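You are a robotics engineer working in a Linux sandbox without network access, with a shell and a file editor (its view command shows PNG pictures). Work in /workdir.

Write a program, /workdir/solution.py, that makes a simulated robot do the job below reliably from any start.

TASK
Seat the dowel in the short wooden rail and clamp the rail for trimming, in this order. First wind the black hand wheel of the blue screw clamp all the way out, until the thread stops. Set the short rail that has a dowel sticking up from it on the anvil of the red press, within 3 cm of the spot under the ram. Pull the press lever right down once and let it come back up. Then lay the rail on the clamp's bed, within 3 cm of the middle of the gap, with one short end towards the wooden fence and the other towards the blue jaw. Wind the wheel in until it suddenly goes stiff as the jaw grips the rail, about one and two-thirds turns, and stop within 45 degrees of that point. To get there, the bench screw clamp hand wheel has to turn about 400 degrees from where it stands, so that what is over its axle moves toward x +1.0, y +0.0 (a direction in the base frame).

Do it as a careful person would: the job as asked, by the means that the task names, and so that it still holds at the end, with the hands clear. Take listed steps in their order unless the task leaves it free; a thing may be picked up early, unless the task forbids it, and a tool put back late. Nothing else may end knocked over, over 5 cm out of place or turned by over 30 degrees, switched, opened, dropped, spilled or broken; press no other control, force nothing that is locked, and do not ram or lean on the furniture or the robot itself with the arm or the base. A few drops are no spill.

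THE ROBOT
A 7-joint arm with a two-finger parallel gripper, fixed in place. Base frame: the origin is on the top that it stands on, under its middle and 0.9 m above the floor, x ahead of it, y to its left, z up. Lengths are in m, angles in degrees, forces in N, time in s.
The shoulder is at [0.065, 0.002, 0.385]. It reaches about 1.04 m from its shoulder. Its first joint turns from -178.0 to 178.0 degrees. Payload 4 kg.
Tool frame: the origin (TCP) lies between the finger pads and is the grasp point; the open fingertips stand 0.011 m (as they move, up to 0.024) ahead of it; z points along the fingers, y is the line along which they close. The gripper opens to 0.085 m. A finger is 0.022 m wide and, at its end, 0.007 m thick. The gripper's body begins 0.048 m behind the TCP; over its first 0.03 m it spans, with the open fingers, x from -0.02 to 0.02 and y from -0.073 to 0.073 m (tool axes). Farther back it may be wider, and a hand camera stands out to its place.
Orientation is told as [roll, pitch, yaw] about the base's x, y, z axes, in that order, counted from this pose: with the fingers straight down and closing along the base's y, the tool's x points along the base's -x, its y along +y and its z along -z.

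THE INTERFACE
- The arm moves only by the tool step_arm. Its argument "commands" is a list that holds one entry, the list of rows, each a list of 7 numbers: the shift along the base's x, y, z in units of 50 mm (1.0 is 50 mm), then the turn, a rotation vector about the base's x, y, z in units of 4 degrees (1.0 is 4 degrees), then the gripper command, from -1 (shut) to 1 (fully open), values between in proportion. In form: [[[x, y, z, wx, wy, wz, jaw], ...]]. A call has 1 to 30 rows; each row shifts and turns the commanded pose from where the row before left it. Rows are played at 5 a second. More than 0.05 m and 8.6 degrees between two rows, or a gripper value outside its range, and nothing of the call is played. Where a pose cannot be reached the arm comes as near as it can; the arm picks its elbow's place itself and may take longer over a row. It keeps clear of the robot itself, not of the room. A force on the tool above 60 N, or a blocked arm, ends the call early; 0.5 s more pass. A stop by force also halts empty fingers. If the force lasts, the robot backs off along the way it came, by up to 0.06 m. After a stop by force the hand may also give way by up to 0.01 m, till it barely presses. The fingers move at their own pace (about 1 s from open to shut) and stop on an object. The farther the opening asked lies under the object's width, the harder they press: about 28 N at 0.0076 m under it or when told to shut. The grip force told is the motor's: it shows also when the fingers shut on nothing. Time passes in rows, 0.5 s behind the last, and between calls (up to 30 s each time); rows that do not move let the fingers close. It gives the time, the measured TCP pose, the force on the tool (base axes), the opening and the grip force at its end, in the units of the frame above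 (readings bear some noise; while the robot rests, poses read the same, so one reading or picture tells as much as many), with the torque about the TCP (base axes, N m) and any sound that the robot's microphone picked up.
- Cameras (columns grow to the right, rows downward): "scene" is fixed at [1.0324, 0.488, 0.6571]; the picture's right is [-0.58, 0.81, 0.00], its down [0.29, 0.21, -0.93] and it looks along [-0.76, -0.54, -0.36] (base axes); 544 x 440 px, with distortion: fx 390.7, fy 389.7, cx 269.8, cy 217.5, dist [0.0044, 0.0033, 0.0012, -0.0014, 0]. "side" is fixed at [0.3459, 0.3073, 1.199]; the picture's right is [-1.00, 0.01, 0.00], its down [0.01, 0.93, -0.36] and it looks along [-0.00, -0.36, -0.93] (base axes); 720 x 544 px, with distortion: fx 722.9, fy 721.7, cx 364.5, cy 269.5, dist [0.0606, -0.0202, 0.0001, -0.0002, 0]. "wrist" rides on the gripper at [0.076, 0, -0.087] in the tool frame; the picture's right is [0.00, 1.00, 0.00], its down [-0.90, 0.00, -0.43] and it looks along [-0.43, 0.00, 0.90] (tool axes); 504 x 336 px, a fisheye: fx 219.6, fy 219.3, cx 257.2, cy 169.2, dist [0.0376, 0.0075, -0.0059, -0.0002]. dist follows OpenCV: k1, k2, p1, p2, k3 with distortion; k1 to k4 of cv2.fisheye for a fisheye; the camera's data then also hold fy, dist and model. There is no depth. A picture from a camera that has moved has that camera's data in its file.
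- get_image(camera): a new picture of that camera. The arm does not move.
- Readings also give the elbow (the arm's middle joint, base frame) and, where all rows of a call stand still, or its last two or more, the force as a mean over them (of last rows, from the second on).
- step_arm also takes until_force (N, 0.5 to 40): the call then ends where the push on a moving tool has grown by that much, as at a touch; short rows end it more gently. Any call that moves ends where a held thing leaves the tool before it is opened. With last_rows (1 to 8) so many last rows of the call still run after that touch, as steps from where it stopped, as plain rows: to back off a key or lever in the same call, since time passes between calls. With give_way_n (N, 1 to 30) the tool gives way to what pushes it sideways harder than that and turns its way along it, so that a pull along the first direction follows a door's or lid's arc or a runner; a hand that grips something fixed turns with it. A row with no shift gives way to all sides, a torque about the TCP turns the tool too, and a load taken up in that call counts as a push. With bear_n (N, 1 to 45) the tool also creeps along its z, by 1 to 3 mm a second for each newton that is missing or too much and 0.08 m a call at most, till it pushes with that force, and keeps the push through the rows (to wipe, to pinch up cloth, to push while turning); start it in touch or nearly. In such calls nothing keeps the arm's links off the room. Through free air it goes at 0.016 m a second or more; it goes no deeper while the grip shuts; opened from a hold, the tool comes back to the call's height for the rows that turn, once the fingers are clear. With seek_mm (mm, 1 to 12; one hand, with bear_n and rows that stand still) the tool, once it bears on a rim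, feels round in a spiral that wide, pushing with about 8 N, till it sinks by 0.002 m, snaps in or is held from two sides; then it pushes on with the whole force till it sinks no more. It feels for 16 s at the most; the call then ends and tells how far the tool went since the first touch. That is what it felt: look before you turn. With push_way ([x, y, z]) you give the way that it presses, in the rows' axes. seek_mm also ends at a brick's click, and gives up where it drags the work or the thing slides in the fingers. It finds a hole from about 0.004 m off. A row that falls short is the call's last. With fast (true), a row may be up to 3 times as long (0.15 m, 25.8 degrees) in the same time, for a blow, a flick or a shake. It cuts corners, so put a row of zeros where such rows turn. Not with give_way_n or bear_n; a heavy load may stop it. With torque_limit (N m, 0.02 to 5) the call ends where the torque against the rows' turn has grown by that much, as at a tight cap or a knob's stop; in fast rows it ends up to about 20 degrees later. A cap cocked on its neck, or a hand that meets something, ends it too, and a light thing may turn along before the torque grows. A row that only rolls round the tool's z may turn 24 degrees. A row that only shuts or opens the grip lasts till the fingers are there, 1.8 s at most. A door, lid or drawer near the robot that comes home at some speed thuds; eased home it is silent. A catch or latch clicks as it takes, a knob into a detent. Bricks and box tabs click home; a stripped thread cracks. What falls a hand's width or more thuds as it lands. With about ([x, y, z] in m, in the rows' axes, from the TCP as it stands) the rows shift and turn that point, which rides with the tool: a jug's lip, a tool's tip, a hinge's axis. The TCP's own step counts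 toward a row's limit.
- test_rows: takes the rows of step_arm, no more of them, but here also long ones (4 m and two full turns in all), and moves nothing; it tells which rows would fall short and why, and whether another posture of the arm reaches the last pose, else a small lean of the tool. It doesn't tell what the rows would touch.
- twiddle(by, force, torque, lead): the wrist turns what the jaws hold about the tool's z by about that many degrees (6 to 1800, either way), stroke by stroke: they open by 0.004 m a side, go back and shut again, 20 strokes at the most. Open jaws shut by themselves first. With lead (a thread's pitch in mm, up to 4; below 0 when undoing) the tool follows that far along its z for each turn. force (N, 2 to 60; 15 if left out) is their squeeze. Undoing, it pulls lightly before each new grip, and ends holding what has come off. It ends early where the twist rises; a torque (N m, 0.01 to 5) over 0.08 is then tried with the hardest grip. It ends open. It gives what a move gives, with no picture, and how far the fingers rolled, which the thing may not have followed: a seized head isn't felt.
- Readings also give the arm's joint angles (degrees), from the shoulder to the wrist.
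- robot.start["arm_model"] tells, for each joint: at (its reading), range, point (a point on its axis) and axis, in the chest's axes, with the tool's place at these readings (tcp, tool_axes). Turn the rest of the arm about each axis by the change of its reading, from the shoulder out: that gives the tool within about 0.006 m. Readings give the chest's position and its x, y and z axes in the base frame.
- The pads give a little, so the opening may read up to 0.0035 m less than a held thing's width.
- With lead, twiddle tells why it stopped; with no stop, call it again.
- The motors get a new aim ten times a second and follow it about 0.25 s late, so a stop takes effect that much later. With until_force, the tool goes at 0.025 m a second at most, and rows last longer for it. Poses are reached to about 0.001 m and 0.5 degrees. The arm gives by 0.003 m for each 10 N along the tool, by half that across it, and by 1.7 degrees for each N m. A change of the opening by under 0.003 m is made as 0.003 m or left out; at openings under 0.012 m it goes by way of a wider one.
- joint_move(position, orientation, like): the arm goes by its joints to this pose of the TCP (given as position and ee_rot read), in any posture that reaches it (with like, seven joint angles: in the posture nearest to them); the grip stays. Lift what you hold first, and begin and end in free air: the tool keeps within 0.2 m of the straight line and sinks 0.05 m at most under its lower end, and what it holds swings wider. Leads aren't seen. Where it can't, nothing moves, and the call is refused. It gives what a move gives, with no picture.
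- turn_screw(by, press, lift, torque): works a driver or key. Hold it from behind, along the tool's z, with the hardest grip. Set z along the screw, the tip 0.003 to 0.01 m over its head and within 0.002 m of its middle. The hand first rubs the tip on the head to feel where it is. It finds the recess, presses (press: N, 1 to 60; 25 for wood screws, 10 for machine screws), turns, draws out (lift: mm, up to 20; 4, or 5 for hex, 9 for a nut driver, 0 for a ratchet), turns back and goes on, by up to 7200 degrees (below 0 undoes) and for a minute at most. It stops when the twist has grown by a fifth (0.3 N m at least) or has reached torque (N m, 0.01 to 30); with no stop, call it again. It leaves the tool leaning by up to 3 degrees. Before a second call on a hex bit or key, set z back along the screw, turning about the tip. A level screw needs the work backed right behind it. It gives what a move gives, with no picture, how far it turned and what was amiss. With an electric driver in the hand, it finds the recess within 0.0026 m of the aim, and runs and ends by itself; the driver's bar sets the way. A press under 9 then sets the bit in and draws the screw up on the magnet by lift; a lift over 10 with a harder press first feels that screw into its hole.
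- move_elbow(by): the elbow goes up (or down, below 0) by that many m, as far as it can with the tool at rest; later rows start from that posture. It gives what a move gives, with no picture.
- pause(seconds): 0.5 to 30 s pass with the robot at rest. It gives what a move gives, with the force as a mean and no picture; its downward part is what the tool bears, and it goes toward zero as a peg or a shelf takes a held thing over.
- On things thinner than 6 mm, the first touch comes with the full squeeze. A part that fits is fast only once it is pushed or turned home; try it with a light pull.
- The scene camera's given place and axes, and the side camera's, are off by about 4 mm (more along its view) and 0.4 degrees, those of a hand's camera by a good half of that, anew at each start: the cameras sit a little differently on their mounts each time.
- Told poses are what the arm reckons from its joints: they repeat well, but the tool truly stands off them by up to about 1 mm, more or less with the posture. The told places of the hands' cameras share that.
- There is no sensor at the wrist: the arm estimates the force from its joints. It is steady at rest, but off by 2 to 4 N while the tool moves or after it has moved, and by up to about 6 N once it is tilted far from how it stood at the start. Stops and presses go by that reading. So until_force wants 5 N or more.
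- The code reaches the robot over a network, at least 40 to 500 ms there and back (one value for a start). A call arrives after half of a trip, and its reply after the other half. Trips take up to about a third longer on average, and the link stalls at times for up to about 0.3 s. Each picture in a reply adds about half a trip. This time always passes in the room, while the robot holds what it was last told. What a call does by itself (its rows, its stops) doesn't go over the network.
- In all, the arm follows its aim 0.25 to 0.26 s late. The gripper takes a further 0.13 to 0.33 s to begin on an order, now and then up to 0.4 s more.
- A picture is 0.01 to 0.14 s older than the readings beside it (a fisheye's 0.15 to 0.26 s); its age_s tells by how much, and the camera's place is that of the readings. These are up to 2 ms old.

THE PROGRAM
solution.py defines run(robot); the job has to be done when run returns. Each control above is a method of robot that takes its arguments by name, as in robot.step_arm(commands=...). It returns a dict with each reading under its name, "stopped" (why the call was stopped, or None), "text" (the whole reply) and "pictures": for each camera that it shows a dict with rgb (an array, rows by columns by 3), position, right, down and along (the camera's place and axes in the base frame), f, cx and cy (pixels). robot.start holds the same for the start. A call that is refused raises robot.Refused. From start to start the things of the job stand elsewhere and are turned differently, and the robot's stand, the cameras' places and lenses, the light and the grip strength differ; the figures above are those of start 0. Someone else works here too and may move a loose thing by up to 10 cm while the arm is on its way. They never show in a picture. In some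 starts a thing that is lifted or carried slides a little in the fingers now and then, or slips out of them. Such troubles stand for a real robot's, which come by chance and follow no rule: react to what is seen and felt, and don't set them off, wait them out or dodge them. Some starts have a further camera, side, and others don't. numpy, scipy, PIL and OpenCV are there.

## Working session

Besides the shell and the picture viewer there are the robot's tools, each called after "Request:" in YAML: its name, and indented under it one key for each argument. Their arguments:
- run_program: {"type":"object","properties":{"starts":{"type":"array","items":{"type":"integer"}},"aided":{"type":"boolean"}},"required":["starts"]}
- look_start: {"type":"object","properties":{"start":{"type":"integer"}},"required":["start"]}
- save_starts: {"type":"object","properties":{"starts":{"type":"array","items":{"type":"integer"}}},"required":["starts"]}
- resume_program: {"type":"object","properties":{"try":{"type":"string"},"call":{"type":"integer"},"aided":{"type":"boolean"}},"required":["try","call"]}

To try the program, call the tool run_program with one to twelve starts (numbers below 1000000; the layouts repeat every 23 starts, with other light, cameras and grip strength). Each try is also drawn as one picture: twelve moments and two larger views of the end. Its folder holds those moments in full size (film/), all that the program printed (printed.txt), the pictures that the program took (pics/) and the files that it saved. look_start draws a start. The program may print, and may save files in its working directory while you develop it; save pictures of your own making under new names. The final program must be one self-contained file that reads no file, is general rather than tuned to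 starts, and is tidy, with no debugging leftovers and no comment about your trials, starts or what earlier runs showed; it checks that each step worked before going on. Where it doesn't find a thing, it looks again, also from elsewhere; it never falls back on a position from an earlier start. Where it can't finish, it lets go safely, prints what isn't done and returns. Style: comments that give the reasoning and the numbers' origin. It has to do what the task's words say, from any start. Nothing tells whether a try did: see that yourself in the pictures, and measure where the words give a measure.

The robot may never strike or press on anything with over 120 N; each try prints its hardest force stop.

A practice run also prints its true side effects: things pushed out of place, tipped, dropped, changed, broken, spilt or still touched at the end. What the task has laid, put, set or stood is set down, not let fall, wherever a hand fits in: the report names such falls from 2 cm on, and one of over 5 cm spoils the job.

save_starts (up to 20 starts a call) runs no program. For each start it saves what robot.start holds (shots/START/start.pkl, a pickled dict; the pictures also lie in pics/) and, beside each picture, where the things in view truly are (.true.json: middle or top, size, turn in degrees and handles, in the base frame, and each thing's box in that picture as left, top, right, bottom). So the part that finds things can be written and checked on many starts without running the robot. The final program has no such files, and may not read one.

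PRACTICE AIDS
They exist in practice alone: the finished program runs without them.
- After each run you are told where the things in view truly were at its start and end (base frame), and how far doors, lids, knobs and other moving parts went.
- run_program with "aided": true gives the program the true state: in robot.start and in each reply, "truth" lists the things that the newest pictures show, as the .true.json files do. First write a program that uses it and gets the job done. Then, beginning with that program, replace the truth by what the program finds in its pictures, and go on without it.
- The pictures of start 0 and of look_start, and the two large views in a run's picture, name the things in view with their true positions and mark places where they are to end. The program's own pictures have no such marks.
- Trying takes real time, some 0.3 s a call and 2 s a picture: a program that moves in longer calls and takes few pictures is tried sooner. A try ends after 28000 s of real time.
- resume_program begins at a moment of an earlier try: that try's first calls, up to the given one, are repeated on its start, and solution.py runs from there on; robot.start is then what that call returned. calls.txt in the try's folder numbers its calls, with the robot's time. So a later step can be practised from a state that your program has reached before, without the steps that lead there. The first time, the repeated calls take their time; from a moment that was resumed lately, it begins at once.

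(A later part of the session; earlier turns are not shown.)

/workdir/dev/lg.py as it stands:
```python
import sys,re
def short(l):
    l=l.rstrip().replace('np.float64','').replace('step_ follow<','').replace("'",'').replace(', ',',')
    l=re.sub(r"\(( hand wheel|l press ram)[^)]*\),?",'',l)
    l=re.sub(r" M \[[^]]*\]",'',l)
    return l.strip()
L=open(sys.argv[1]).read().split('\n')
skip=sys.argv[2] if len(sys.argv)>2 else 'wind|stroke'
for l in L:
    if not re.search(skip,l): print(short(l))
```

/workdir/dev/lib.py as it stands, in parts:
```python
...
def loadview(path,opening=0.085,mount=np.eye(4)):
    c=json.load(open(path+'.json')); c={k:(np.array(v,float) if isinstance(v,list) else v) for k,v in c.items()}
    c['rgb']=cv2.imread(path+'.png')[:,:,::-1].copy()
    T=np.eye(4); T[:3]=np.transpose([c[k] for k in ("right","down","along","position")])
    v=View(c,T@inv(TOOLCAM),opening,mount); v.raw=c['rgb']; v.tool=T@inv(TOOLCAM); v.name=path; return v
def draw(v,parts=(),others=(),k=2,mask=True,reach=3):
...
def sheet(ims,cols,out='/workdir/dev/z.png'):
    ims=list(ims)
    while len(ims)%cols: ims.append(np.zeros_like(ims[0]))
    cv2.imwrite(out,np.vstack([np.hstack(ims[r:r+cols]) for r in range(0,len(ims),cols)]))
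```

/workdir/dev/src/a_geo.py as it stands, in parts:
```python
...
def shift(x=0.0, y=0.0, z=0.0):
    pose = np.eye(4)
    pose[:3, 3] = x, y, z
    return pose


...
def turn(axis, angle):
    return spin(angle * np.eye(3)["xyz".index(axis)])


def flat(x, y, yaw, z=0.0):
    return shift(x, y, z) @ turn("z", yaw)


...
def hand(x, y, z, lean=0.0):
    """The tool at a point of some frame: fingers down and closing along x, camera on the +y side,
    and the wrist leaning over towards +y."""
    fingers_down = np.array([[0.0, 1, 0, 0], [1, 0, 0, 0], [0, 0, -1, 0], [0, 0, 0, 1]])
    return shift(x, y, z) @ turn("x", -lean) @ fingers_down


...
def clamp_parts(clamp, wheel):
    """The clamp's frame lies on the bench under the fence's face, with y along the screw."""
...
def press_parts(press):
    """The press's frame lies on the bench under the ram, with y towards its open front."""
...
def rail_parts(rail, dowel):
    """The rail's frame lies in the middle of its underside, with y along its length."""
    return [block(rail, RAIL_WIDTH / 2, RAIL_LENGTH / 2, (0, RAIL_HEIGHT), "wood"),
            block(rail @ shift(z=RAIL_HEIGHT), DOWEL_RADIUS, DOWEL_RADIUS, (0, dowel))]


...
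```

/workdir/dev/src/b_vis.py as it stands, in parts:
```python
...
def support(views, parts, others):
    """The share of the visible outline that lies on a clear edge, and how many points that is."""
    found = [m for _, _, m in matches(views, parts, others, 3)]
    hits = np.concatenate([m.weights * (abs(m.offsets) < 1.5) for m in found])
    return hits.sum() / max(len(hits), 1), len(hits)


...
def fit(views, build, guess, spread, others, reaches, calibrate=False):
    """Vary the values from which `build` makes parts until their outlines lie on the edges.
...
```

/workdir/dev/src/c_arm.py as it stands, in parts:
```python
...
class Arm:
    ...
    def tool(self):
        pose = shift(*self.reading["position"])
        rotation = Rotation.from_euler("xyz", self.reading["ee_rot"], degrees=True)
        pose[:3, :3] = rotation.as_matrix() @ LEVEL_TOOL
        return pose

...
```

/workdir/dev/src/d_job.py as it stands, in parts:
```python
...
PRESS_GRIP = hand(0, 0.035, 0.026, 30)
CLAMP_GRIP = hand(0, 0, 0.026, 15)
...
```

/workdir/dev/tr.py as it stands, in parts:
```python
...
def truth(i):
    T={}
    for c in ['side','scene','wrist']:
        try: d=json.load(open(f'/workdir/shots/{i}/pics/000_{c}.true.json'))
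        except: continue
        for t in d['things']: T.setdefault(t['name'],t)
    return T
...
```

```bash
cd /workdir && cat dev/lib.py dev/mont.py dev/tr.py dev/mock.py; ls runs/009_start0/pics | grep png | tr '\n' ' '
```

```text
import json, glob, cv2, numpy as np
exec(''.join(open(f).read() for f in sorted(glob.glob('/workdir/dev/src/*.py'))))
np.set_printoptions(precision=4,suppress=True,linewidth=180)
TOOLCAM=np.eye(4); TOOLCAM[:3]=np.transpose([[0,1,0],[-.9029,0,-.4299],[-.4299,0,.9029],[.076,0,-.087]])
def loadview(path,opening=0.085,mount=np.eye(4)):
    c=json.load(open(path+'.json')); c={k:(np.array(v,float) if isinstance(v,list) else v) for k,v in c.items()}
    c['rgb']=cv2.imread(path+'.png')[:,:,::-1].copy()
    T=np.eye(4); T[:3]=np.transpose([c[k] for k in ("right","down","along","position")])
    v=View(c,T@inv(TOOLCAM),opening,mount); v.raw=c['rgb']; v.tool=T@inv(TOOLCAM); v.name=path; return v
def draw(v,parts=(),others=(),k=2,mask=True,reach=3):
    im=cv2.resize(v.raw[:,:,::-1],None,fx=k,fy=k,interpolation=cv2.INTER_CUBIC).copy()
    if mask:
        cs,_=cv2.findContours(cv2.resize(v.free,None,fx=k,fy=k,interpolation=cv2.INTER_NEAREST).astype(np.uint8),cv2.RETR_LIST,cv2.CHAIN_APPROX_NONE); cv2.drawContours(im,cs,-1,(255,255,0),1)
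    parts=list(parts)
    for _,i,m in matches([v],parts,list(others),reach):
        for u,w,o in zip(v.pixels(apply(parts[i].pose,m.points)),m.weights,m.offsets):
            cv2.circle(im,tuple(np.round((u+.5)*k-.5).astype(int).tolist()),1,(0,255,0) if w>.5 and abs(o)<1.5 else (255,0,255),-1)
    cv2.putText(im,'/'.join(v.name.split('/')[-3::2]),(5,18),0,0.55,(0,255,255),1)
    return im
def sheet(ims,cols,out='/workdir/dev/z.png'):
    ims=list(ims)
    while len(ims)%cols: ims.append(np.zeros_like(ims[0]))
    cv2.imwrite(out,np.vstack([np.hstack(ims[r:r+cols]) for r in range(0,len(ims),cols)]))
import cv2,numpy as np,sys,glob,os
def mont(files,cols=3,w=660,out='/workdir/dev/z.png',gamma=1.0):
    ims=[]
    for f in files:
        im=cv2.imread(f); im=cv2.resize(im,(w,int(w*im.shape[0]/im.shape[1])),interpolation=cv2.INTER_CUBIC)
        if gamma!=1: im=(255*(im/255.)**gamma).astype(np.uint8)
        cv2.putText(im,os.path.basename(f)[:-4],(5,22),0,0.7,(0,255,255),2); ims.append(im)
    h=max(i.shape[0] for i in ims); ims=[np.pad(i,((0,h-i.shape[0]),(0,0),(0,0))) for i in ims]
    while len(ims)%cols: ims.append(np.zeros_like(ims[0]))
    cv2.imwrite(out,np.vstack([np.hstack(ims[r:r+cols]) for r in range(0,len(ims),cols)]))
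if __name__=='__main__':
    mont(sys.argv[3:],int(sys.argv[1]),int(sys.argv[2]))
import pickle,json,glob,numpy as np
def truth(i):
    T={}
    for c in ['side','scene','wrist']:
        try: d=json.load(open(f'/workdir/shots/{i}/pics/000_{c}.true.json'))
        except: continue
        for t in d['things']: T.setdefault(t['name'],t)
    return T
def start(i): return pickle.load(open(f'/workdir/shots/{i}/start.pkl','rb'))
if __name__=='__main__':
  for i in range(40):
    T=truth(i)
    print(i)
    for n,t in T.items():
        print('   ',n,{k:v for k,v in t.items() if k not in('name','box','moves')})
from lib import *
import time, sys, tr
RAILS=[(.474,-.128),(.56,.045),(.447,-.14),(.533,.008),(.738,.017),(.747,-.057),(.476,-.104),(.636,.009),(.392,.068),(.657,.022),(.751,-.092),(.744,-.095),(.475,.035),(.613,.073),(.514,.073),(.723,-.083),(.507,.005),(.533,.021),(.466,.029),(.376,.066),(.53,.08),(.471,.007),(.694,.066)]
YAW=[0 if i in(0,1,7,8,12,21) else -45 if i in (9,13) else 45 for i in range(23)]
class Fake:
    class Refused(Exception): pass
    def __init__(s,B,rail):
        s.B=B; s.rail=B@rail; s.T=B@hand(.44,.05,.56); s.w=OPEN; s.held=None; s.t=0; s.bad=[]; s.wheel=400; s.onwheel=False; s.start=s.rep(); s.picks=[]
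    def rep(s):
        p=posture(s.T)
        if p is None: s.bad.append((inv(s.B)@s.T)[:3,3].round(2).tolist())
        tq=0 if not s.onwheel else min(0,s.wheel)*.12+max(0,s.wheel-600)*.12
        return dict(position=s.T[:3,3].tolist(),ee_rot=Rotation.from_matrix(s.T[:3,:3]@LEVEL_TOOL).as_euler('xyz',degrees=True),grip_width=s.w,force=[0,0,0],moment=tq*s.B[:3,1],stopped=None,**{'joint angles':[0]*7})
    def step_arm(s,commands,**k):
        s.t+=.7
        for r in commands[0]:
            assert norm(r[:3])<=1.0001 and norm(r[3:6])*4<=8.6 and -1<=r[6]<=1
            p=s.T[:3,3]+.05*np.array(r[:3]); s.T=spin(4*np.array(r[3:6]))@s.T; s.T[:3,3]=p; s.t+=.2
            if s.onwheel: s.wheel-=4*np.dot(r[3:6],s.B[:3,1])
            w=OPEN*(r[6]+1)/2; b=(inv(s.B)@s.T)[:3,3]
            if w<.05:
                s.onwheel=norm(b-[.3,.14,.042])<.03
                if not s.onwheel and s.held is None and norm(p-s.rail[:3,3])<.06: s.held=inv(s.T)@s.rail; s.picks.append([i for i,g in enumerate([PRESS_GRIP,CLAMP_GRIP]+OTHER_GRIPS) if any(np.allclose(inv(s.held),turn('z',h)@g,atol=1e-4) for h in (0,180))][:1])
                s.w=.071 if s.onwheel else .06 if s.held is not None else .032
            else:
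                if s.held is not None: s.rail[2,3]+=.004
                s.w=w; s.held=None; s.onwheel=False
            if s.held is not None: s.rail=s.T@s.held
            s.rep()
        return s.rep()
    def pause(s,**k): return s.rep()
    def get_image(s,**k): return None
def dry(yaw,rail,steps_=None,quiet=True):
    B=turn('z',yaw); f=Fake(B,rail); j=Job(f); j.clamp=B@shift(.3,-.22); j.press=B@shift(.6,-.12); j.rail=f.rail.copy()
    j.look=lambda:None
    def see(v,c,h): j.rail=f.rail.copy(); return True
    j.see_rail=see; j.read_wheel=lambda:None
    return f,j
if __name__=='__main__':
    import io,contextlib
    for yaw in (0,45,-45):
        f,j=dry(yaw,shift(.474,-.128))
        print(yaw,[posture(j.clamp@hand(x,y,.56)) is not None for x,y in ((0.14, 0.27), (0.3, 0.35), (0.05, 0.4), (0.2, 0.1))],[j.travel(p) for p in (j.press @ hand(0, 0.22, 0.24, 35),j.clamp @ hand(0.15, 0.22, 0.24, 15),j.clamp @ flat(0.1, 0.22, -90) @ hand(0, 0, 0.2, 5),j.clamp @ hand(0.03, 0.28, 0.16, 20))],f.bad)
    for i in range(23):
        f,j=dry(YAW[i],shift(*RAILS[i])); t=time.time(); msg='ok'
        tasks=[lambda:j.wind(0),j.rail_to_press]+([j.pull_lever,j.rail_to_clamp,lambda:j.wind(WHEEL_TIGHT)] if i in(0,2,9) else [])
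        try:
            with contextlib.redirect_stdout(io.StringIO()):
                for k,task in enumerate(tasks): task()
        except Unfinished as e: msg=f'{k} {e}'
        print(i,YAW[i],RAILS[i],msg,f.picks,'sim',round(f.t),'cpu',round(time.time()-t),round(f.wheel),f.bad[:3],len(f.bad))
000_scene.png 000_side.png 000_wrist.png 005_wrist.png 009_wrist.png 013_wrist.png 017_wrist.png 020_wrist.png 025_wrist.png 030_wrist.png 035_wrist.png 080_wrist.png 085_wrist.png 088_wrist.png 098_wrist.png 107_wrist.png 110_wrist.png 120_wrist.png 129_wrist.png 135_wrist.png 144_scene.png 155_scene.png 161_scene.png 166_scene.png 168_scene.png 170_scene.png 172_scene.png 174_scene.png 176_scene.png 178_scene.png 180_scene.png 189_wrist.png 192_wrist.png 202_wrist.png 205_wrist.png 214_wrist.png 223_wrist.png 226_wrist.png 235_wrist.png 245_wrist.png 250_wrist.png 305_wrist.png 
```

```bash
cd /workdir/dev && P=../runs/009_start0/pics; python3 mont.py 3 660 $P/129_wrist.png $P/189_wrist.png $P/192_wrist.png $P/120_wrist.png $P/214_wrist.png $P/235_wrist.png $P/245_wrist.png $P/135_wrist.png $P/305_wrist.png
```

```text
(no output)
```

View /workdir/dev/z.png

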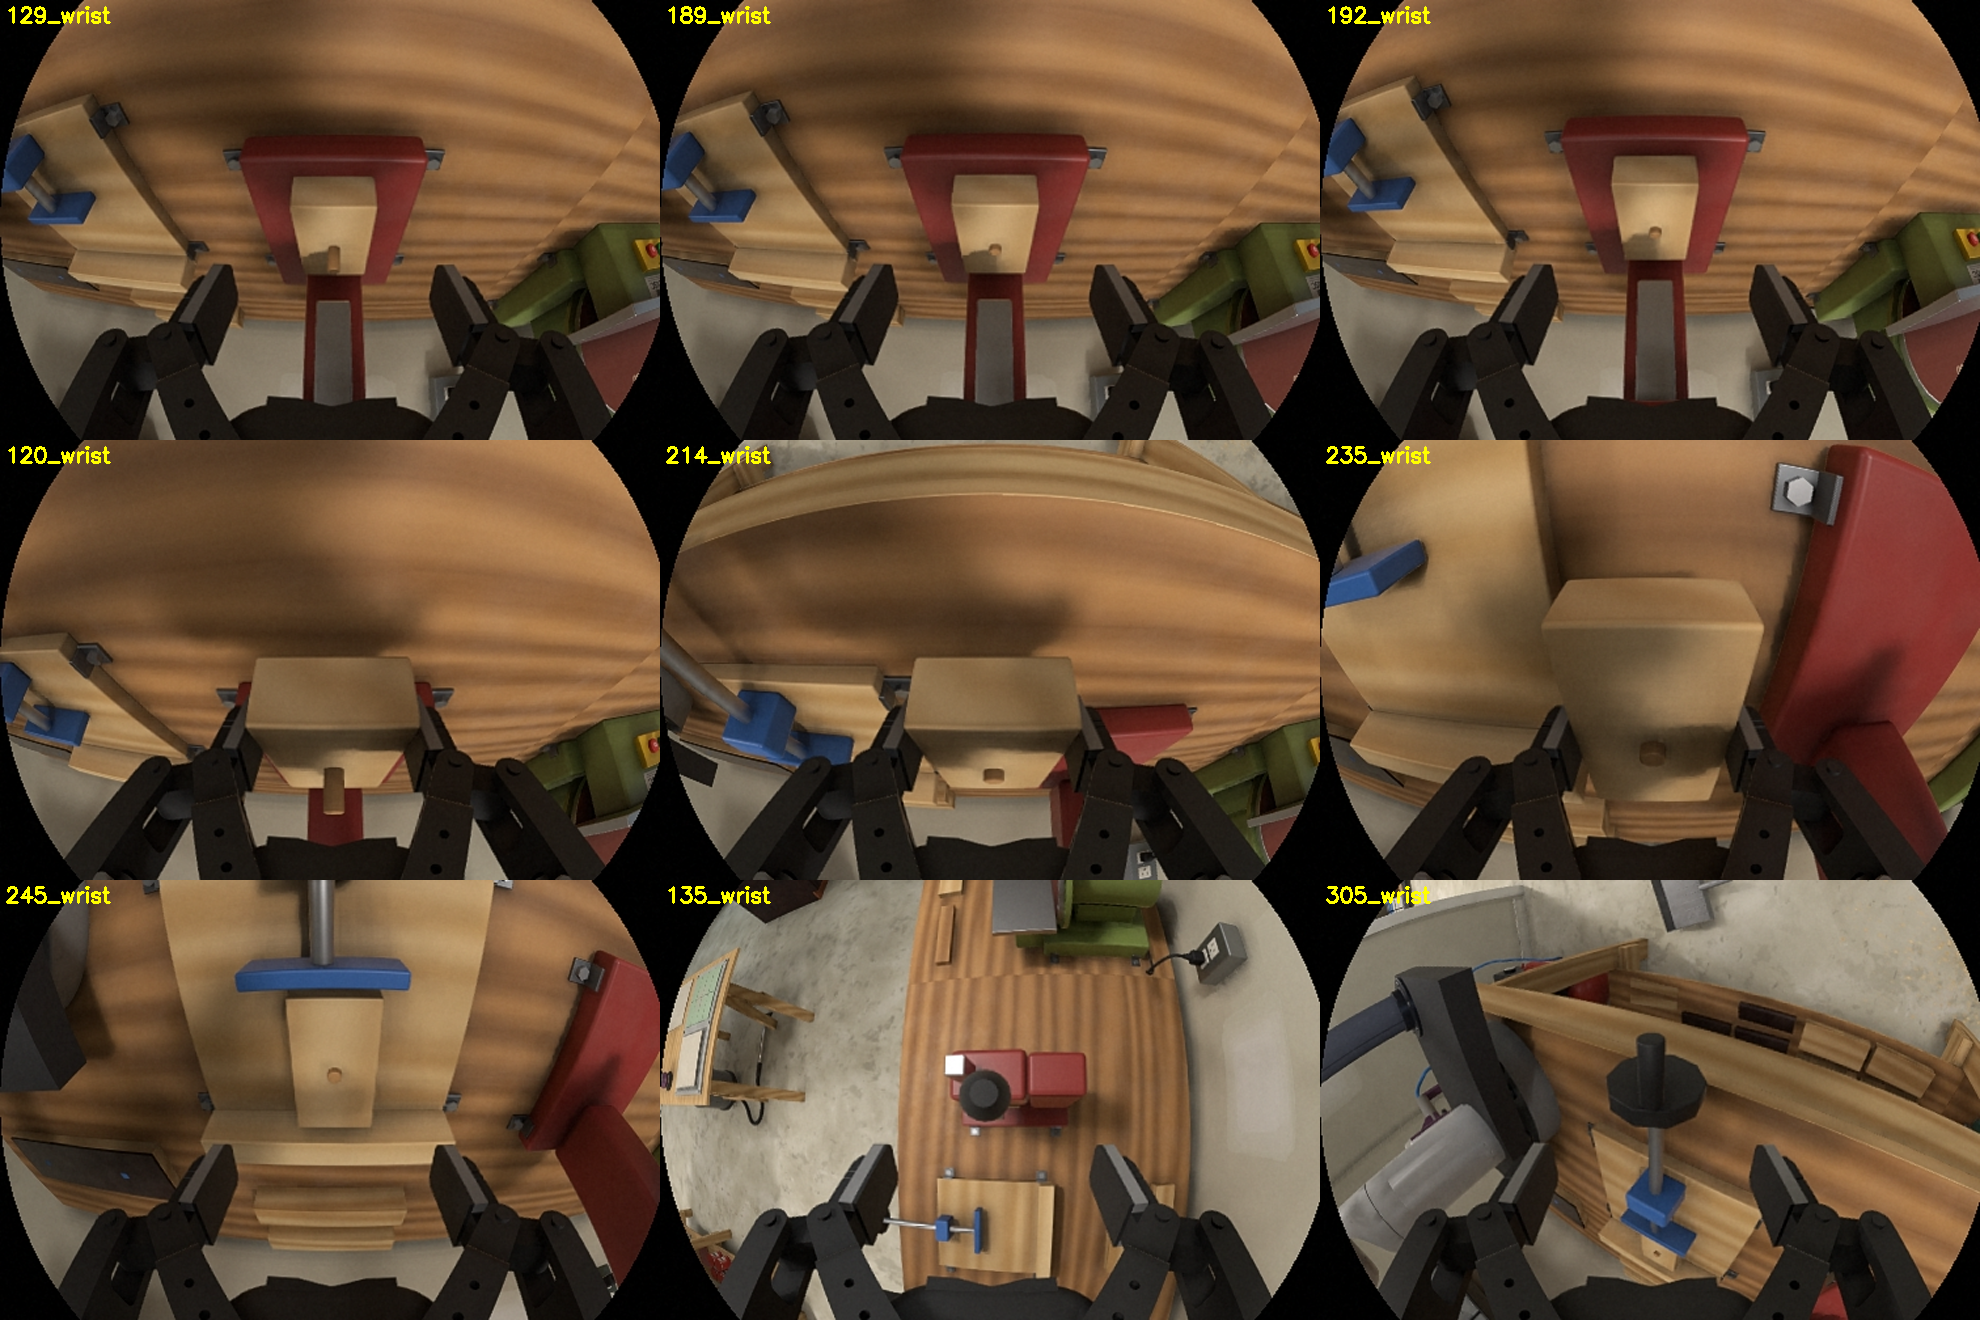

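```bash
cd /workdir && python3 dev/lg.py runs/009_start2/printed.txt 'stroke|swing_open|grip<wind' | grep -E 'lever|==|stopped|rail lies|wheel' | cut -c1-190 | grep -v 'pic wrist' | awk 'NR<200' | sed -e 's/\(lever [0-9]* [0-9.-]\{4\}\)[0-9]* /\1 /' | grep -vE '^#[0-9]+ pull_lever<run' 
```

```text
== see_rail True ([0.415,0.2185,-0.0],(45.1),(0.0))
== survey ([0.3677,0.0574,0.0],(45.1),(0.0)) ([0.5096,0.3405,0.0],(45.3),(0.0)) 419 [ 0.0019 -0.0006 -0.0021]
== read_wheel 401
== read_wheel 6
The wheel went stiff 6 degrees from its outer stop.
== see_rail True ([0.4153,0.2178,-0.0],(45.1),(0.0))
== see_rail True ([0.4153,0.218,-0.0],(45.2),(0.0))
#79 lower<carry 157.2 [0.3317,0.3617,0.0386] [0.0,-14.7,-44.8] F [-2.2,-2.4,-0.4] 0.06 32.3 [67,55,7,102,17,29,57] stopped in row 15: the force on the tool changed by as much as was asked; t
== see_rail True ([0.3321,0.3621,-0.0],(45.3),(0.0))
== see_rail True ([0.3316,0.3629,-0.0],(45.3),(0.0))
#99 lower<carry 193.9 [0.4864,0.3655,0.0568] [0.1,-30.1,-45.0] F [-0.6,-1.6,-0.8] 0.06 32.1 [57,64,2,78,37,51,52] stopped in row 5: the force on the tool changed by as much as was asked; the
== see_rail True ([0.5111,0.3399,0.03],(45.2),(0.0))
The rail lies 2 mm from its place.
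#106 travel<pull_lever 208.3 [0.3247,0.3982,0.5295] [-9.6,29.5,-139.9] F [-1.3,-2.3,-1.4] 0.0853 0.1 [52,1,-3,91,-3,57,-11]
#107 travel<pull_lever 211.1 [0.4989,0.2251,0.5288] [-9.6,29.4,-139.8] F [-2.0,-0.1,-0.3] 0.0853 0.0 [27,7,16,84,-26,69,36]
#111 move_in<pull_lever 216.2 [0.5034,0.2338,0.5118] [-9.6,29.4,-139.7] F [-0.4,-0.9,-0.6] 0.0853 0.1 [14,8,-1,86,-23,64,34]
#113 grip<pull_lever 221.5 [0.5175,0.2623,0.4613] [-9.6,29.5,-139.5] F [-5.5,0.6,1.5] 0.0316 32.6 [16,12,-2,90,-24,56,34]
lever 10 1.50 0.4555197320168378 0.0316
lever 20 5.48 1.3154137099368182 0.0316
lever 30 3.84 0.8389574174740131 0.0316
lever 40 2.75 1.353473820963948 0.0316
#118 pic scene [(arted dowel,([0.51,0.339,0.045],135.0)),(press lever,38.9),(beech dowel,0.0)]
lever 42 3.21 1.22463235070436 0.0316
lever 44 3.47 1.0718135741560695 0.0316
lever 46 3.22 0.6705921793204164 0.0316
lever 48 2.80 0.9221219541707262 0.0316
lever 50 3.69 1.2602938503341148 0.0316
lever 52 7.60 2.4144237004275735 0.0316
lever 54 15.4 2.100493243380453 0.0316
lever 56 15.8 1.3107536756182052 0.0316
lever 58 17.5 3.2839624619160235 0.0316
lever 60 17.8 2.0362560478821634 0.0316
#129 pic scene [(arted dowel,([0.51,0.339,0.045],135.0)),(press lever,56.5),(beech dowel,0.0033)]
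lever 62 18.8 1.8428523867932332 0.0316
lever 64 16.8 1.5653471354342061 0.0316
lever 66 16.7 2.886114405242854 0.0316
lever 68 18.3 2.4118231104288896 0.0316
lever 70 18.0 2.6708570364929907 0.0316
#135 pic scene [(arted dowel,([0.51,0.339,0.045],135.0)),(press lever,66.5),(beech dowel,0.0089)]
lever 72 17.8 2.033923146170686 0.0316
lever 74 19.2 1.7978341568038974 0.0316
lever 76 19.7 -0.45223414818864 0.0316
lever 78 18.8 1.177129670201833 0.032
#140 pic scene [(arted dowel,([0.51,0.339,0.045],135.0)),(press lever,74.5),(beech dowel,0.0134)]
lever 80 19.8 0.828909411960903 0.032
#142 pic scene [(arted dowel,([0.51,0.339,0.045],135.0)),(press lever,76.6),(beech dowel,0.0146)]
lever 82 19.2 2.5409270827413293 0.032
#144 pic scene [(arted dowel,([0.51,0.339,0.045],135.0)),(press lever,78.4),(beech dowel,0.0156)]
lever 84 28.2 1.8792846219068855 0.032
#146 pic scene [(arted dowel,([0.51,0.339,0.045],135.0)),(press lever,79.4),(beech dowel,0.016)]
lever 86 40.0 1.2371566600212223 0.032
#148 pic scene [(arted dowel,([0.51,0.339,0.045],135.0)),(press lever,79.7),(beech dowel,0.016)]
lever 88 47.5 0.4785143958065211 0.0324
#150 pic scene [(arted dowel,([0.51,0.339,0.045],135.0)),(press lever,79.8),(beech dowel,0.016)]
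lever 90 51.4 -1.2923281610566937 0.0324
#152 pic scene [(arted dowel,([0.51,0.339,0.045],135.0)),(press lever,79.9),(beech dowel,0.016)]
#154 grip<pull_lever 270.8 [0.5169,0.2619,0.462] [-9.2,29.8,-138.5] F [-1.4,-0.6,-0.6] 0.0853 0.1 [15,12,-4,90,-23,55,35]
#155 draw_back<pull_lever 272.5 [0.498,0.2235,0.5287] [-9.5,29.5,-139.3] F [-1.0,-0.6,-0.4] 0.0853 0.0 [12,7,-2,84,-23,68,34]
== see_rail True ([0.5111,0.3398,0.03],(45.2),(0.0))
== see_rail True ([0.5106,0.3404,0.03],(45.3),(0.0))
== see_rail True ([0.3304,0.3613,-0.0],(45.1),(0.0))
== see_rail True ([0.3307,0.3612,-0.0],(45.3),(0.0))
#194 lower<carry 350.4 [0.3305,0.1082,0.0442] [-0.3,-15.0,-44.8] F [-0.6,-0.5,-1.2] 0.06 32.5 [59,54,29,140,36,-13,59] stopped in row 9: the force on the tool changed by as much as was asked
== see_rail True ([0.3311,0.1085,0.018],(45.3),(0.0))
The rail lies 2 mm from its place.
== read_wheel 4
== read_wheel 600
The wheel went stiff 600 degrees from its outer stop.
```

```bash
cd /workdir && python3 dev/lg.py runs/009_start2/printed.txt 'XXX' | grep -E 'pull_lever' | sed -n '1,8p;28,45p' | cut -c1-170; python3 - <<'E'
import sys; sys.path.insert(0,'dev')
import tr
T=tr.truth(0)
for n,t in T.items(): print(n,{k:v for k,v in t.items() if k not in('name','box')})
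E
```

```text
#106 travel<pull_lever 208.3 [0.3247,0.3982,0.5295] [-9.6,29.5,-139.9] F [-1.3,-2.3,-1.4] 0.0853 0.1 [52,1,-3,91,-3,57,-11]
#107 travel<pull_lever 211.1 [0.4989,0.2251,0.5288] [-9.6,29.4,-139.8] F [-2.0,-0.1,-0.3] 0.0853 0.0 [27,7,16,84,-26,69,36]
#111 move_in<pull_lever 216.2 [0.5034,0.2338,0.5118] [-9.6,29.4,-139.7] F [-0.4,-0.9,-0.6] 0.0853 0.1 [14,8,-1,86,-23,64,34]
#113 grip<pull_lever 221.5 [0.5175,0.2623,0.4613] [-9.6,29.5,-139.5] F [-5.5,0.6,1.5] 0.0316 32.6 [16,12,-2,90,-24,56,34]
#114 pull_lever<run 223.3 [0.4921,0.2881,0.4633] [2.1,30.0,-134.2] F [2.1,0.0,0.5] 0.0316 32.5 [28,8,-3,95,-7,48,18]
#115 pull_lever<run 225.5 [0.464,0.3164,0.4587] [13.8,29.7,-128.6] F [5.3,-1.9,2.4] 0.0316 32.5 [40,7,-4,98,15,45,-4]
#116 pull_lever<run 227.5 [0.4359,0.3442,0.4476] [25.0,28.1,-123.2] F [3.3,-1.3,2.2] 0.0316 32.9 [52,9,-6,100,36,49,-27]
#117 pull_lever<run 229.3 [0.41,0.3702,0.4295] [35.9,25.5,-118.3] F [2.3,0.0,2.6] 0.0316 32.8 [64,15,-7,101,51,57,-43]
#141 pull_lever<run 254.0 [0.3423,0.438,0.3126] [74.2,10.0,-106.2] F [3.7,-4.0,19.1] 0.032 32.8 [90,51,-1,94,70,86,-66]
#143 pull_lever<run 255.5 [0.3404,0.4398,0.3056] [75.9,9.0,-105.9] F [1.7,-2.5,19.2] 0.032 32.9 [91,53,-1,93,70,87,-66]
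#145 pull_lever<run 257.1 [0.3396,0.4407,0.3018] [77.6,8.5,-106.0] F [1.4,-5.9,27.8] 0.032 32.9 [91,54,0,92,70,88,-67]
#147 pull_lever<run 258.7 [0.34,0.4407,0.3005] [79.8,7.8,-105.8] F [0.8,-9.6,39.4] 0.032 32.8 [92,56,1,92,71,89,-67]
#149 pull_lever<run 260.4 [0.3405,0.4404,0.3001] [82.3,6.9,-105.8] F [2.1,-9.3,46.9] 0.0324 32.8 [92,58,1,91,71,91,-67]
#151 pull_lever<run 262.0 [0.3412,0.4397,0.2998] [84.9,6.0,-106.1] F [6.9,-5.4,50.7] 0.0324 32.5 [93,60,2,90,72,93,-66]
#153 pull_lever<run 268.5 [0.5172,0.2618,0.4624] [-9.2,29.8,-138.5] F [-3.7,0.3,3.3] 0.0316 33.3 [15,12,-4,90,-23,55,35]
#154 grip<pull_lever 270.8 [0.5169,0.2619,0.462] [-9.2,29.8,-138.5] F [-1.4,-0.6,-0.6] 0.0853 0.1 [15,12,-4,90,-23,55,35]
#155 draw_back<pull_lever 272.5 [0.498,0.2235,0.5287] [-9.5,29.5,-139.3] F [-1.0,-0.6,-0.4] 0.0853 0.0 [12,7,-2,84,-23,68,34]
bench screw clamp hand wheel {'centre': [0.297, 0.142, 0.04], 'handles': [[0.28, 0.171, 0.025]], 'moves': 'turns', 'axis': [0.0, -1.0, 0.0], 'pivot': [0.3, 0.141, 0.042], 'now': 400.0, 'shut_open': [0.0, 1800.0]}
rail with a started dowel {'centre': [0.474, -0.128, 0.015], 'size': [0.11, 0.06, 0.03], 'yaw': 90.0, 'tilt': 0, 'foot_top_z': [0.0, 0.03]}
press anvil {'top': [0.6, -0.12, 0.03], 'size': [0.13, 0.08], 'yaw': 180.0}
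dowel press lever {'centre': [0.551, -0.165, 0.348], 'handles': [[0.55, -0.177, 0.44]], 'moves': 'turns', 'axis': [-1.0, 0.0, 0.0], 'pivot': [0.55, -0.15, 0.23], 'now': -0.0, 'shut_open': [0.0, 100.0]}
clamp bed {'top': [0.3, -0.165, 0.018], 'size': [0.2, 0.104], 'yaw': 180.0}
dowel press ram {'centre': [0.6, -0.12, 0.22], 'moves': 'slides', 'axis': [0.0, 0.0, -1.0], 'now': -0.0, 'shut_open': [0.0, 0.056]}
```

```bash
cd /workdir/dev && cat > t5.py <<'E'
from lib import *
import glob
# in-hand pictures of run 009
for f in sorted(glob.glob('/workdir/runs/009_start*/pics/*_wrist.json')):
    v=loadview(f[:-5]); z=v.tool[2,3]
    if z<0.09: print(f[14:-5], v.tool[:3,3])
E
python3 t5.py; cat ../runs/009_start0/pics/120_wrist.json; grep -n 'survey' ../runs/009_start*/printed.txt | grep ==; nproc
```

```text
009_start0/pics/098_wrist [0.488  0.0197 0.0661]
009_start0/pics/120_wrist [0.5991 0.0132 0.0669]
009_start0/pics/214_wrist [0.4867 0.0546 0.0662]
009_start0/pics/235_wrist [ 0.4555 -0.1591  0.0669]
009_start2/pics/101_wrist [0.3307 0.3612 0.078 ]
009_start2/pics/124_wrist [0.4134 0.4347 0.0663]
009_start2/pics/205_wrist [0.3068 0.3849 0.0661]
009_start2/pics/227_wrist [0.435  0.2134 0.0666]
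{"position": [0.5993, 0.1224, 0.1046], "right": [1.0, -0.0022, 0.0004], "down": [-0.0016, -0.5699, 0.8218], "along": [-0.0015, -0.8218, -0.5699], "f": 219.6, "cx": 257.2, "cy": 169.2, "fy": 219.3, "dist": [0.0376, 0.0075, -0.0059, -0.0002], "model": "fisheye", "age_s": 0.217}../runs/009_start0/printed.txt:19:  == survey ([0.2984, -0.2202, 0.0], np.float64(-0.0), np.float64(0.0)) ([0.5994, -0.1218, 0.0], np.float64(0.2), np.float64(0.0)) 422 [0.0011 0.0015 0.0012]
../runs/009_start2/printed.txt:17:  == survey ([0.3677, 0.0574, 0.0], np.float64(45.1), np.float64(0.0)) ([0.5096, 0.3405, 0.0], np.float64(45.3), np.float64(0.0)) 419 [ 0.0019 -0.0006 -0.0021]
2
```

```bash
cd /workdir/dev && cat > t5.py <<'E'
from lib import *
import time
M={0:shift(.0011,.0015,.0012),2:shift(.0019,-.0006,-.0021)}
FX={0:(flat(.2984,-.2202,0),flat(.5994,-.1218,.2)),2:(flat(.3677,.0574,45.1),flat(.5096,.3405,45.3))}
S=[(0,'098',CLAMP_GRIP,.022),(0,'120',PRESS_GRIP,.022),(0,'214',PRESS_GRIP,.006),(0,'235',CLAMP_GRIP,.006),(2,'101',hand(0,0,.038,15),.022),(2,'124',PRESS_GRIP,.022),(2,'205',PRESS_GRIP,.006),(2,'227',CLAMP_GRIP,.006)]
ims=[]
for s,n,g,d in S:
    v=loadview(f'/workdir/runs/009_start{s}/pics/{n}_wrist',0.06,M[s])
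    fx=clamp_parts(FX[s][0],0)+press_parts(FX[s][1])
    rail=v.tool@inv(g)
    build=lambda p: rail_parts(rail@shift(0,*p[:2])@turn('x',p[2]),d)
    print(s,n,'nominal',np.round(support([v],build([0,0,0]),fx),2))
    for g0 in [(0,0,0),(.006,0,0),(-.006,0,0),(0,.006,0),(0,-.006,0),(0,0,5),(0,0,-5),(.015,0,0),(-.015,0,0)]:
        p=fit([v],build,g0,(.01,.01,8),fx,(20,14,10,6,4,3))
        print('   ',g0,np.round(p*(1000,1000,1),1),np.round(support([v],build(p),fx),2))
    ims.append(draw(v,build([0,0,0]),fx,k=2)[:, 130:-130])
sheet(ims,4)
E
python3 t5.py
```

```text
0 098 nominal [ 0.59 52.  ]
    (0, 0, 0) [-1.2 -0.8 -0.8] [ 0.74 52.  ]
    (0.006, 0, 0) [-1.2 -0.8 -0.8] [ 0.74 52.  ]
    (-0.006, 0, 0) [-1.2 -0.8 -0.8] [ 0.74 52.  ]
    (0, 0.006, 0) [-1.2 -0.8 -0.8] [ 0.74 52.  ]
    (0, -0.006, 0) [-1.2 -0.8 -0.8] [ 0.72 52.  ]
    (0, 0, 5) [-1.2 -0.9 -0.8] [ 0.72 52.  ]
    (0, 0, -5) [-1.2 -0.8 -0.8] [ 0.74 52.  ]
    (0.015, 0, 0) [ 9.8  1.4 -3.6] [ 0.39 55.  ]
    (-0.015, 0, 0) [-12.1   1.7   7.8] [ 0.42 48.  ]
0 120 nominal [ 0.45 47.  ]
    (0, 0, 0) [-8.  -2.4 -2. ] [ 0.83 50.  ]
    (0.006, 0, 0) [-8.  -2.3 -1.9] [ 0.83 50.  ]
    (-0.006, 0, 0) [-8.1 -2.4 -2. ] [ 0.82 50.  ]
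    (0, 0.006, 0) [-8.  -2.4 -2. ] [ 0.83 50.  ]
    (0, -0.006, 0) [-8.  -2.4 -2. ] [ 0.82 50.  ]
    (0, 0, 5) [-8.  -2.4 -2. ] [ 0.83 50.  ]
    (0, 0, -5) [-8.  -2.4 -2. ] [ 0.82 50.  ]
    (0.015, 0, 0) [-7.8 -2.3 -1.9] [ 0.81 50.  ]
    (-0.015, 0, 0) [-8.2 -2.4 -2. ] [ 0.81 51.  ]
0 214 nominal [ 0.63 49.  ]
    (0, 0, 0) [-6.3 -1.4 -1.6] [ 0.79 51.  ]
    (0.006, 0, 0) [-6.2 -1.4 -1.6] [ 0.81 51.  ]
    (-0.006, 0, 0) [-6.3 -1.4 -1.6] [ 0.79 51.  ]
    (0, 0.006, 0) [-6.3 -1.4 -1.6] [ 0.79 51.  ]
    (0, -0.006, 0) [-6.3 -1.4 -1.6] [ 0.79 51.  ]
    (0, 0, 5) [11.4  4.1  5.9] [ 0.46 44.  ]
    (0, 0, -5) [-6.3 -1.4 -1.6] [ 0.79 51.  ]
    (0.015, 0, 0) [-6.3 -1.4 -1.6] [ 0.79 51.  ]
    (-0.015, 0, 0) [-3.4 -0.2 -0.5] [ 0.77 50.  ]
0 235 nominal [ 0.43 55.  ]
    (0, 0, 0) [-1.8 -1.5 -1.2] [ 0.71 55.  ]
    (0.006, 0, 0) [-1.8 -1.4 -1.2] [ 0.71 55.  ]
    (-0.006, 0, 0) [-1.8 -1.5 -1.2] [ 0.71 55.  ]
    (0, 0.006, 0) [-1.7 -1.4 -1.2] [ 0.71 55.  ]
    (0, -0.006, 0) [-1.8 -1.5 -1.2] [ 0.71 55.  ]
    (0, 0, 5) [-1.7 -1.4 -1.2] [ 0.71 55.  ]
    (0, 0, -5) [-1.8 -1.5 -1.2] [ 0.71 55.  ]
    (0.015, 0, 0) [ 8.8  0.6 -4.3] [ 0.39 55.  ]
    (-0.015, 0, 0) [-11.3   2.5   8.5] [ 0.46 51.  ]
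2 101 nominal [ 0.49 55.  ]
    (0, 0, 0) [-2.1 -1.2 -0.7] [ 0.82 55.  ]
    (0.006, 0, 0) [-2.1 -1.2 -0.7] [ 0.82 55.  ]
    (-0.006, 0, 0) [-2.1 -1.2 -0.7] [ 0.82 55.  ]
    (0, 0.006, 0) [-2.1 -1.2 -0.7] [ 0.82 55.  ]
    (0, -0.006, 0) [-2.1 -1.2 -0.7] [ 0.82 55.  ]
    (0, 0, 5) [-2.1 -1.2 -0.7] [ 0.82 55.  ]
    (0, 0, -5) [-2.1 -1.2 -0.7] [ 0.82 55.  ]
    (0.015, 0, 0) [ 7.7  0.8 -4.5] [ 0.41 57.  ]
    (-0.015, 0, 0) [-17.8  -4.4   4.6] [ 0.38 53.  ]
2 124 nominal [ 0.66 47.  ]
    (0, 0, 0) [-2.9 -0.5 -0. ] [ 0.86 48.  ]
    (0.006, 0, 0) [-2.9 -0.5 -0. ] [ 0.86 48.  ]
    (-0.006, 0, 0) [-3.  -0.5 -0.1] [ 0.86 48.  ]
    (0, 0.006, 0) [-2.9 -0.5 -0. ] [ 0.86 48.  ]
    (0, -0.006, 0) [-2.9 -0.5 -0. ] [ 0.86 48.  ]
    (0, 0, 5) [-2.9 -0.5 -0. ] [ 0.86 48.  ]
    (0, 0, -5) [-2.9 -0.5 -0.1] [ 0.86 48.  ]
    (0.015, 0, 0) [-2.8 -0.5 -0. ] [ 0.86 48.  ]
    (-0.015, 0, 0) [-3.1 -0.6 -0.1] [ 0.86 48.  ]
2 205 nominal [ 0.67 49.  ]
    (0, 0, 0) [-1.3 -0.   0.2] [ 0.84 49.  ]
    (0.006, 0, 0) [-1.2  0.   0.3] [ 0.84 49.  ]
    (-0.006, 0, 0) [-1.3 -0.   0.3] [ 0.84 49.  ]
    (0, 0.006, 0) [-1.3  0.   0.2] [ 0.84 49.  ]
    (0, -0.006, 0) [-1.3 -0.   0.2] [ 0.84 49.  ]
    (0, 0, 5) [-1.2  0.   0.3] [ 0.84 49.  ]
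    (0, 0, -5) [-1.3 -0.   0.2] [ 0.84 49.  ]
    (0.015, 0, 0) [ 1.5 -1.7 -2.6] [ 0.61 47.  ]
    (-0.015, 0, 0) [-1.4 -0.   0.2] [ 0.84 49.  ]
2 227 nominal [ 0.45 54.  ]
    (0, 0, 0) [-2.1 -0.7 -0.8] [ 0.74 54.  ]
    (0.006, 0, 0) [-2.1 -0.6 -0.7] [ 0.74 54.  ]
    (-0.006, 0, 0) [-2.2 -0.7 -0.8] [ 0.74 54.  ]
    (0, 0.006, 0) [-2.1 -0.6 -0.7] [ 0.74 54.  ]
    (0, -0.006, 0) [-2.1 -0.7 -0.8] [ 0.74 54.  ]
    (0, 0, 5) [-2.1 -0.7 -0.7] [ 0.74 54.  ]
    (0, 0, -5) [-2.1 -0.6 -0.7] [ 0.74 54.  ]
    (0.015, 0, 0) [ 9.7  1.6 -4. ] [ 0.49 54.  ]
    (-0.015, 0, 0) [-0.9  5.4  6.4] [ 0.4 53. ]
```

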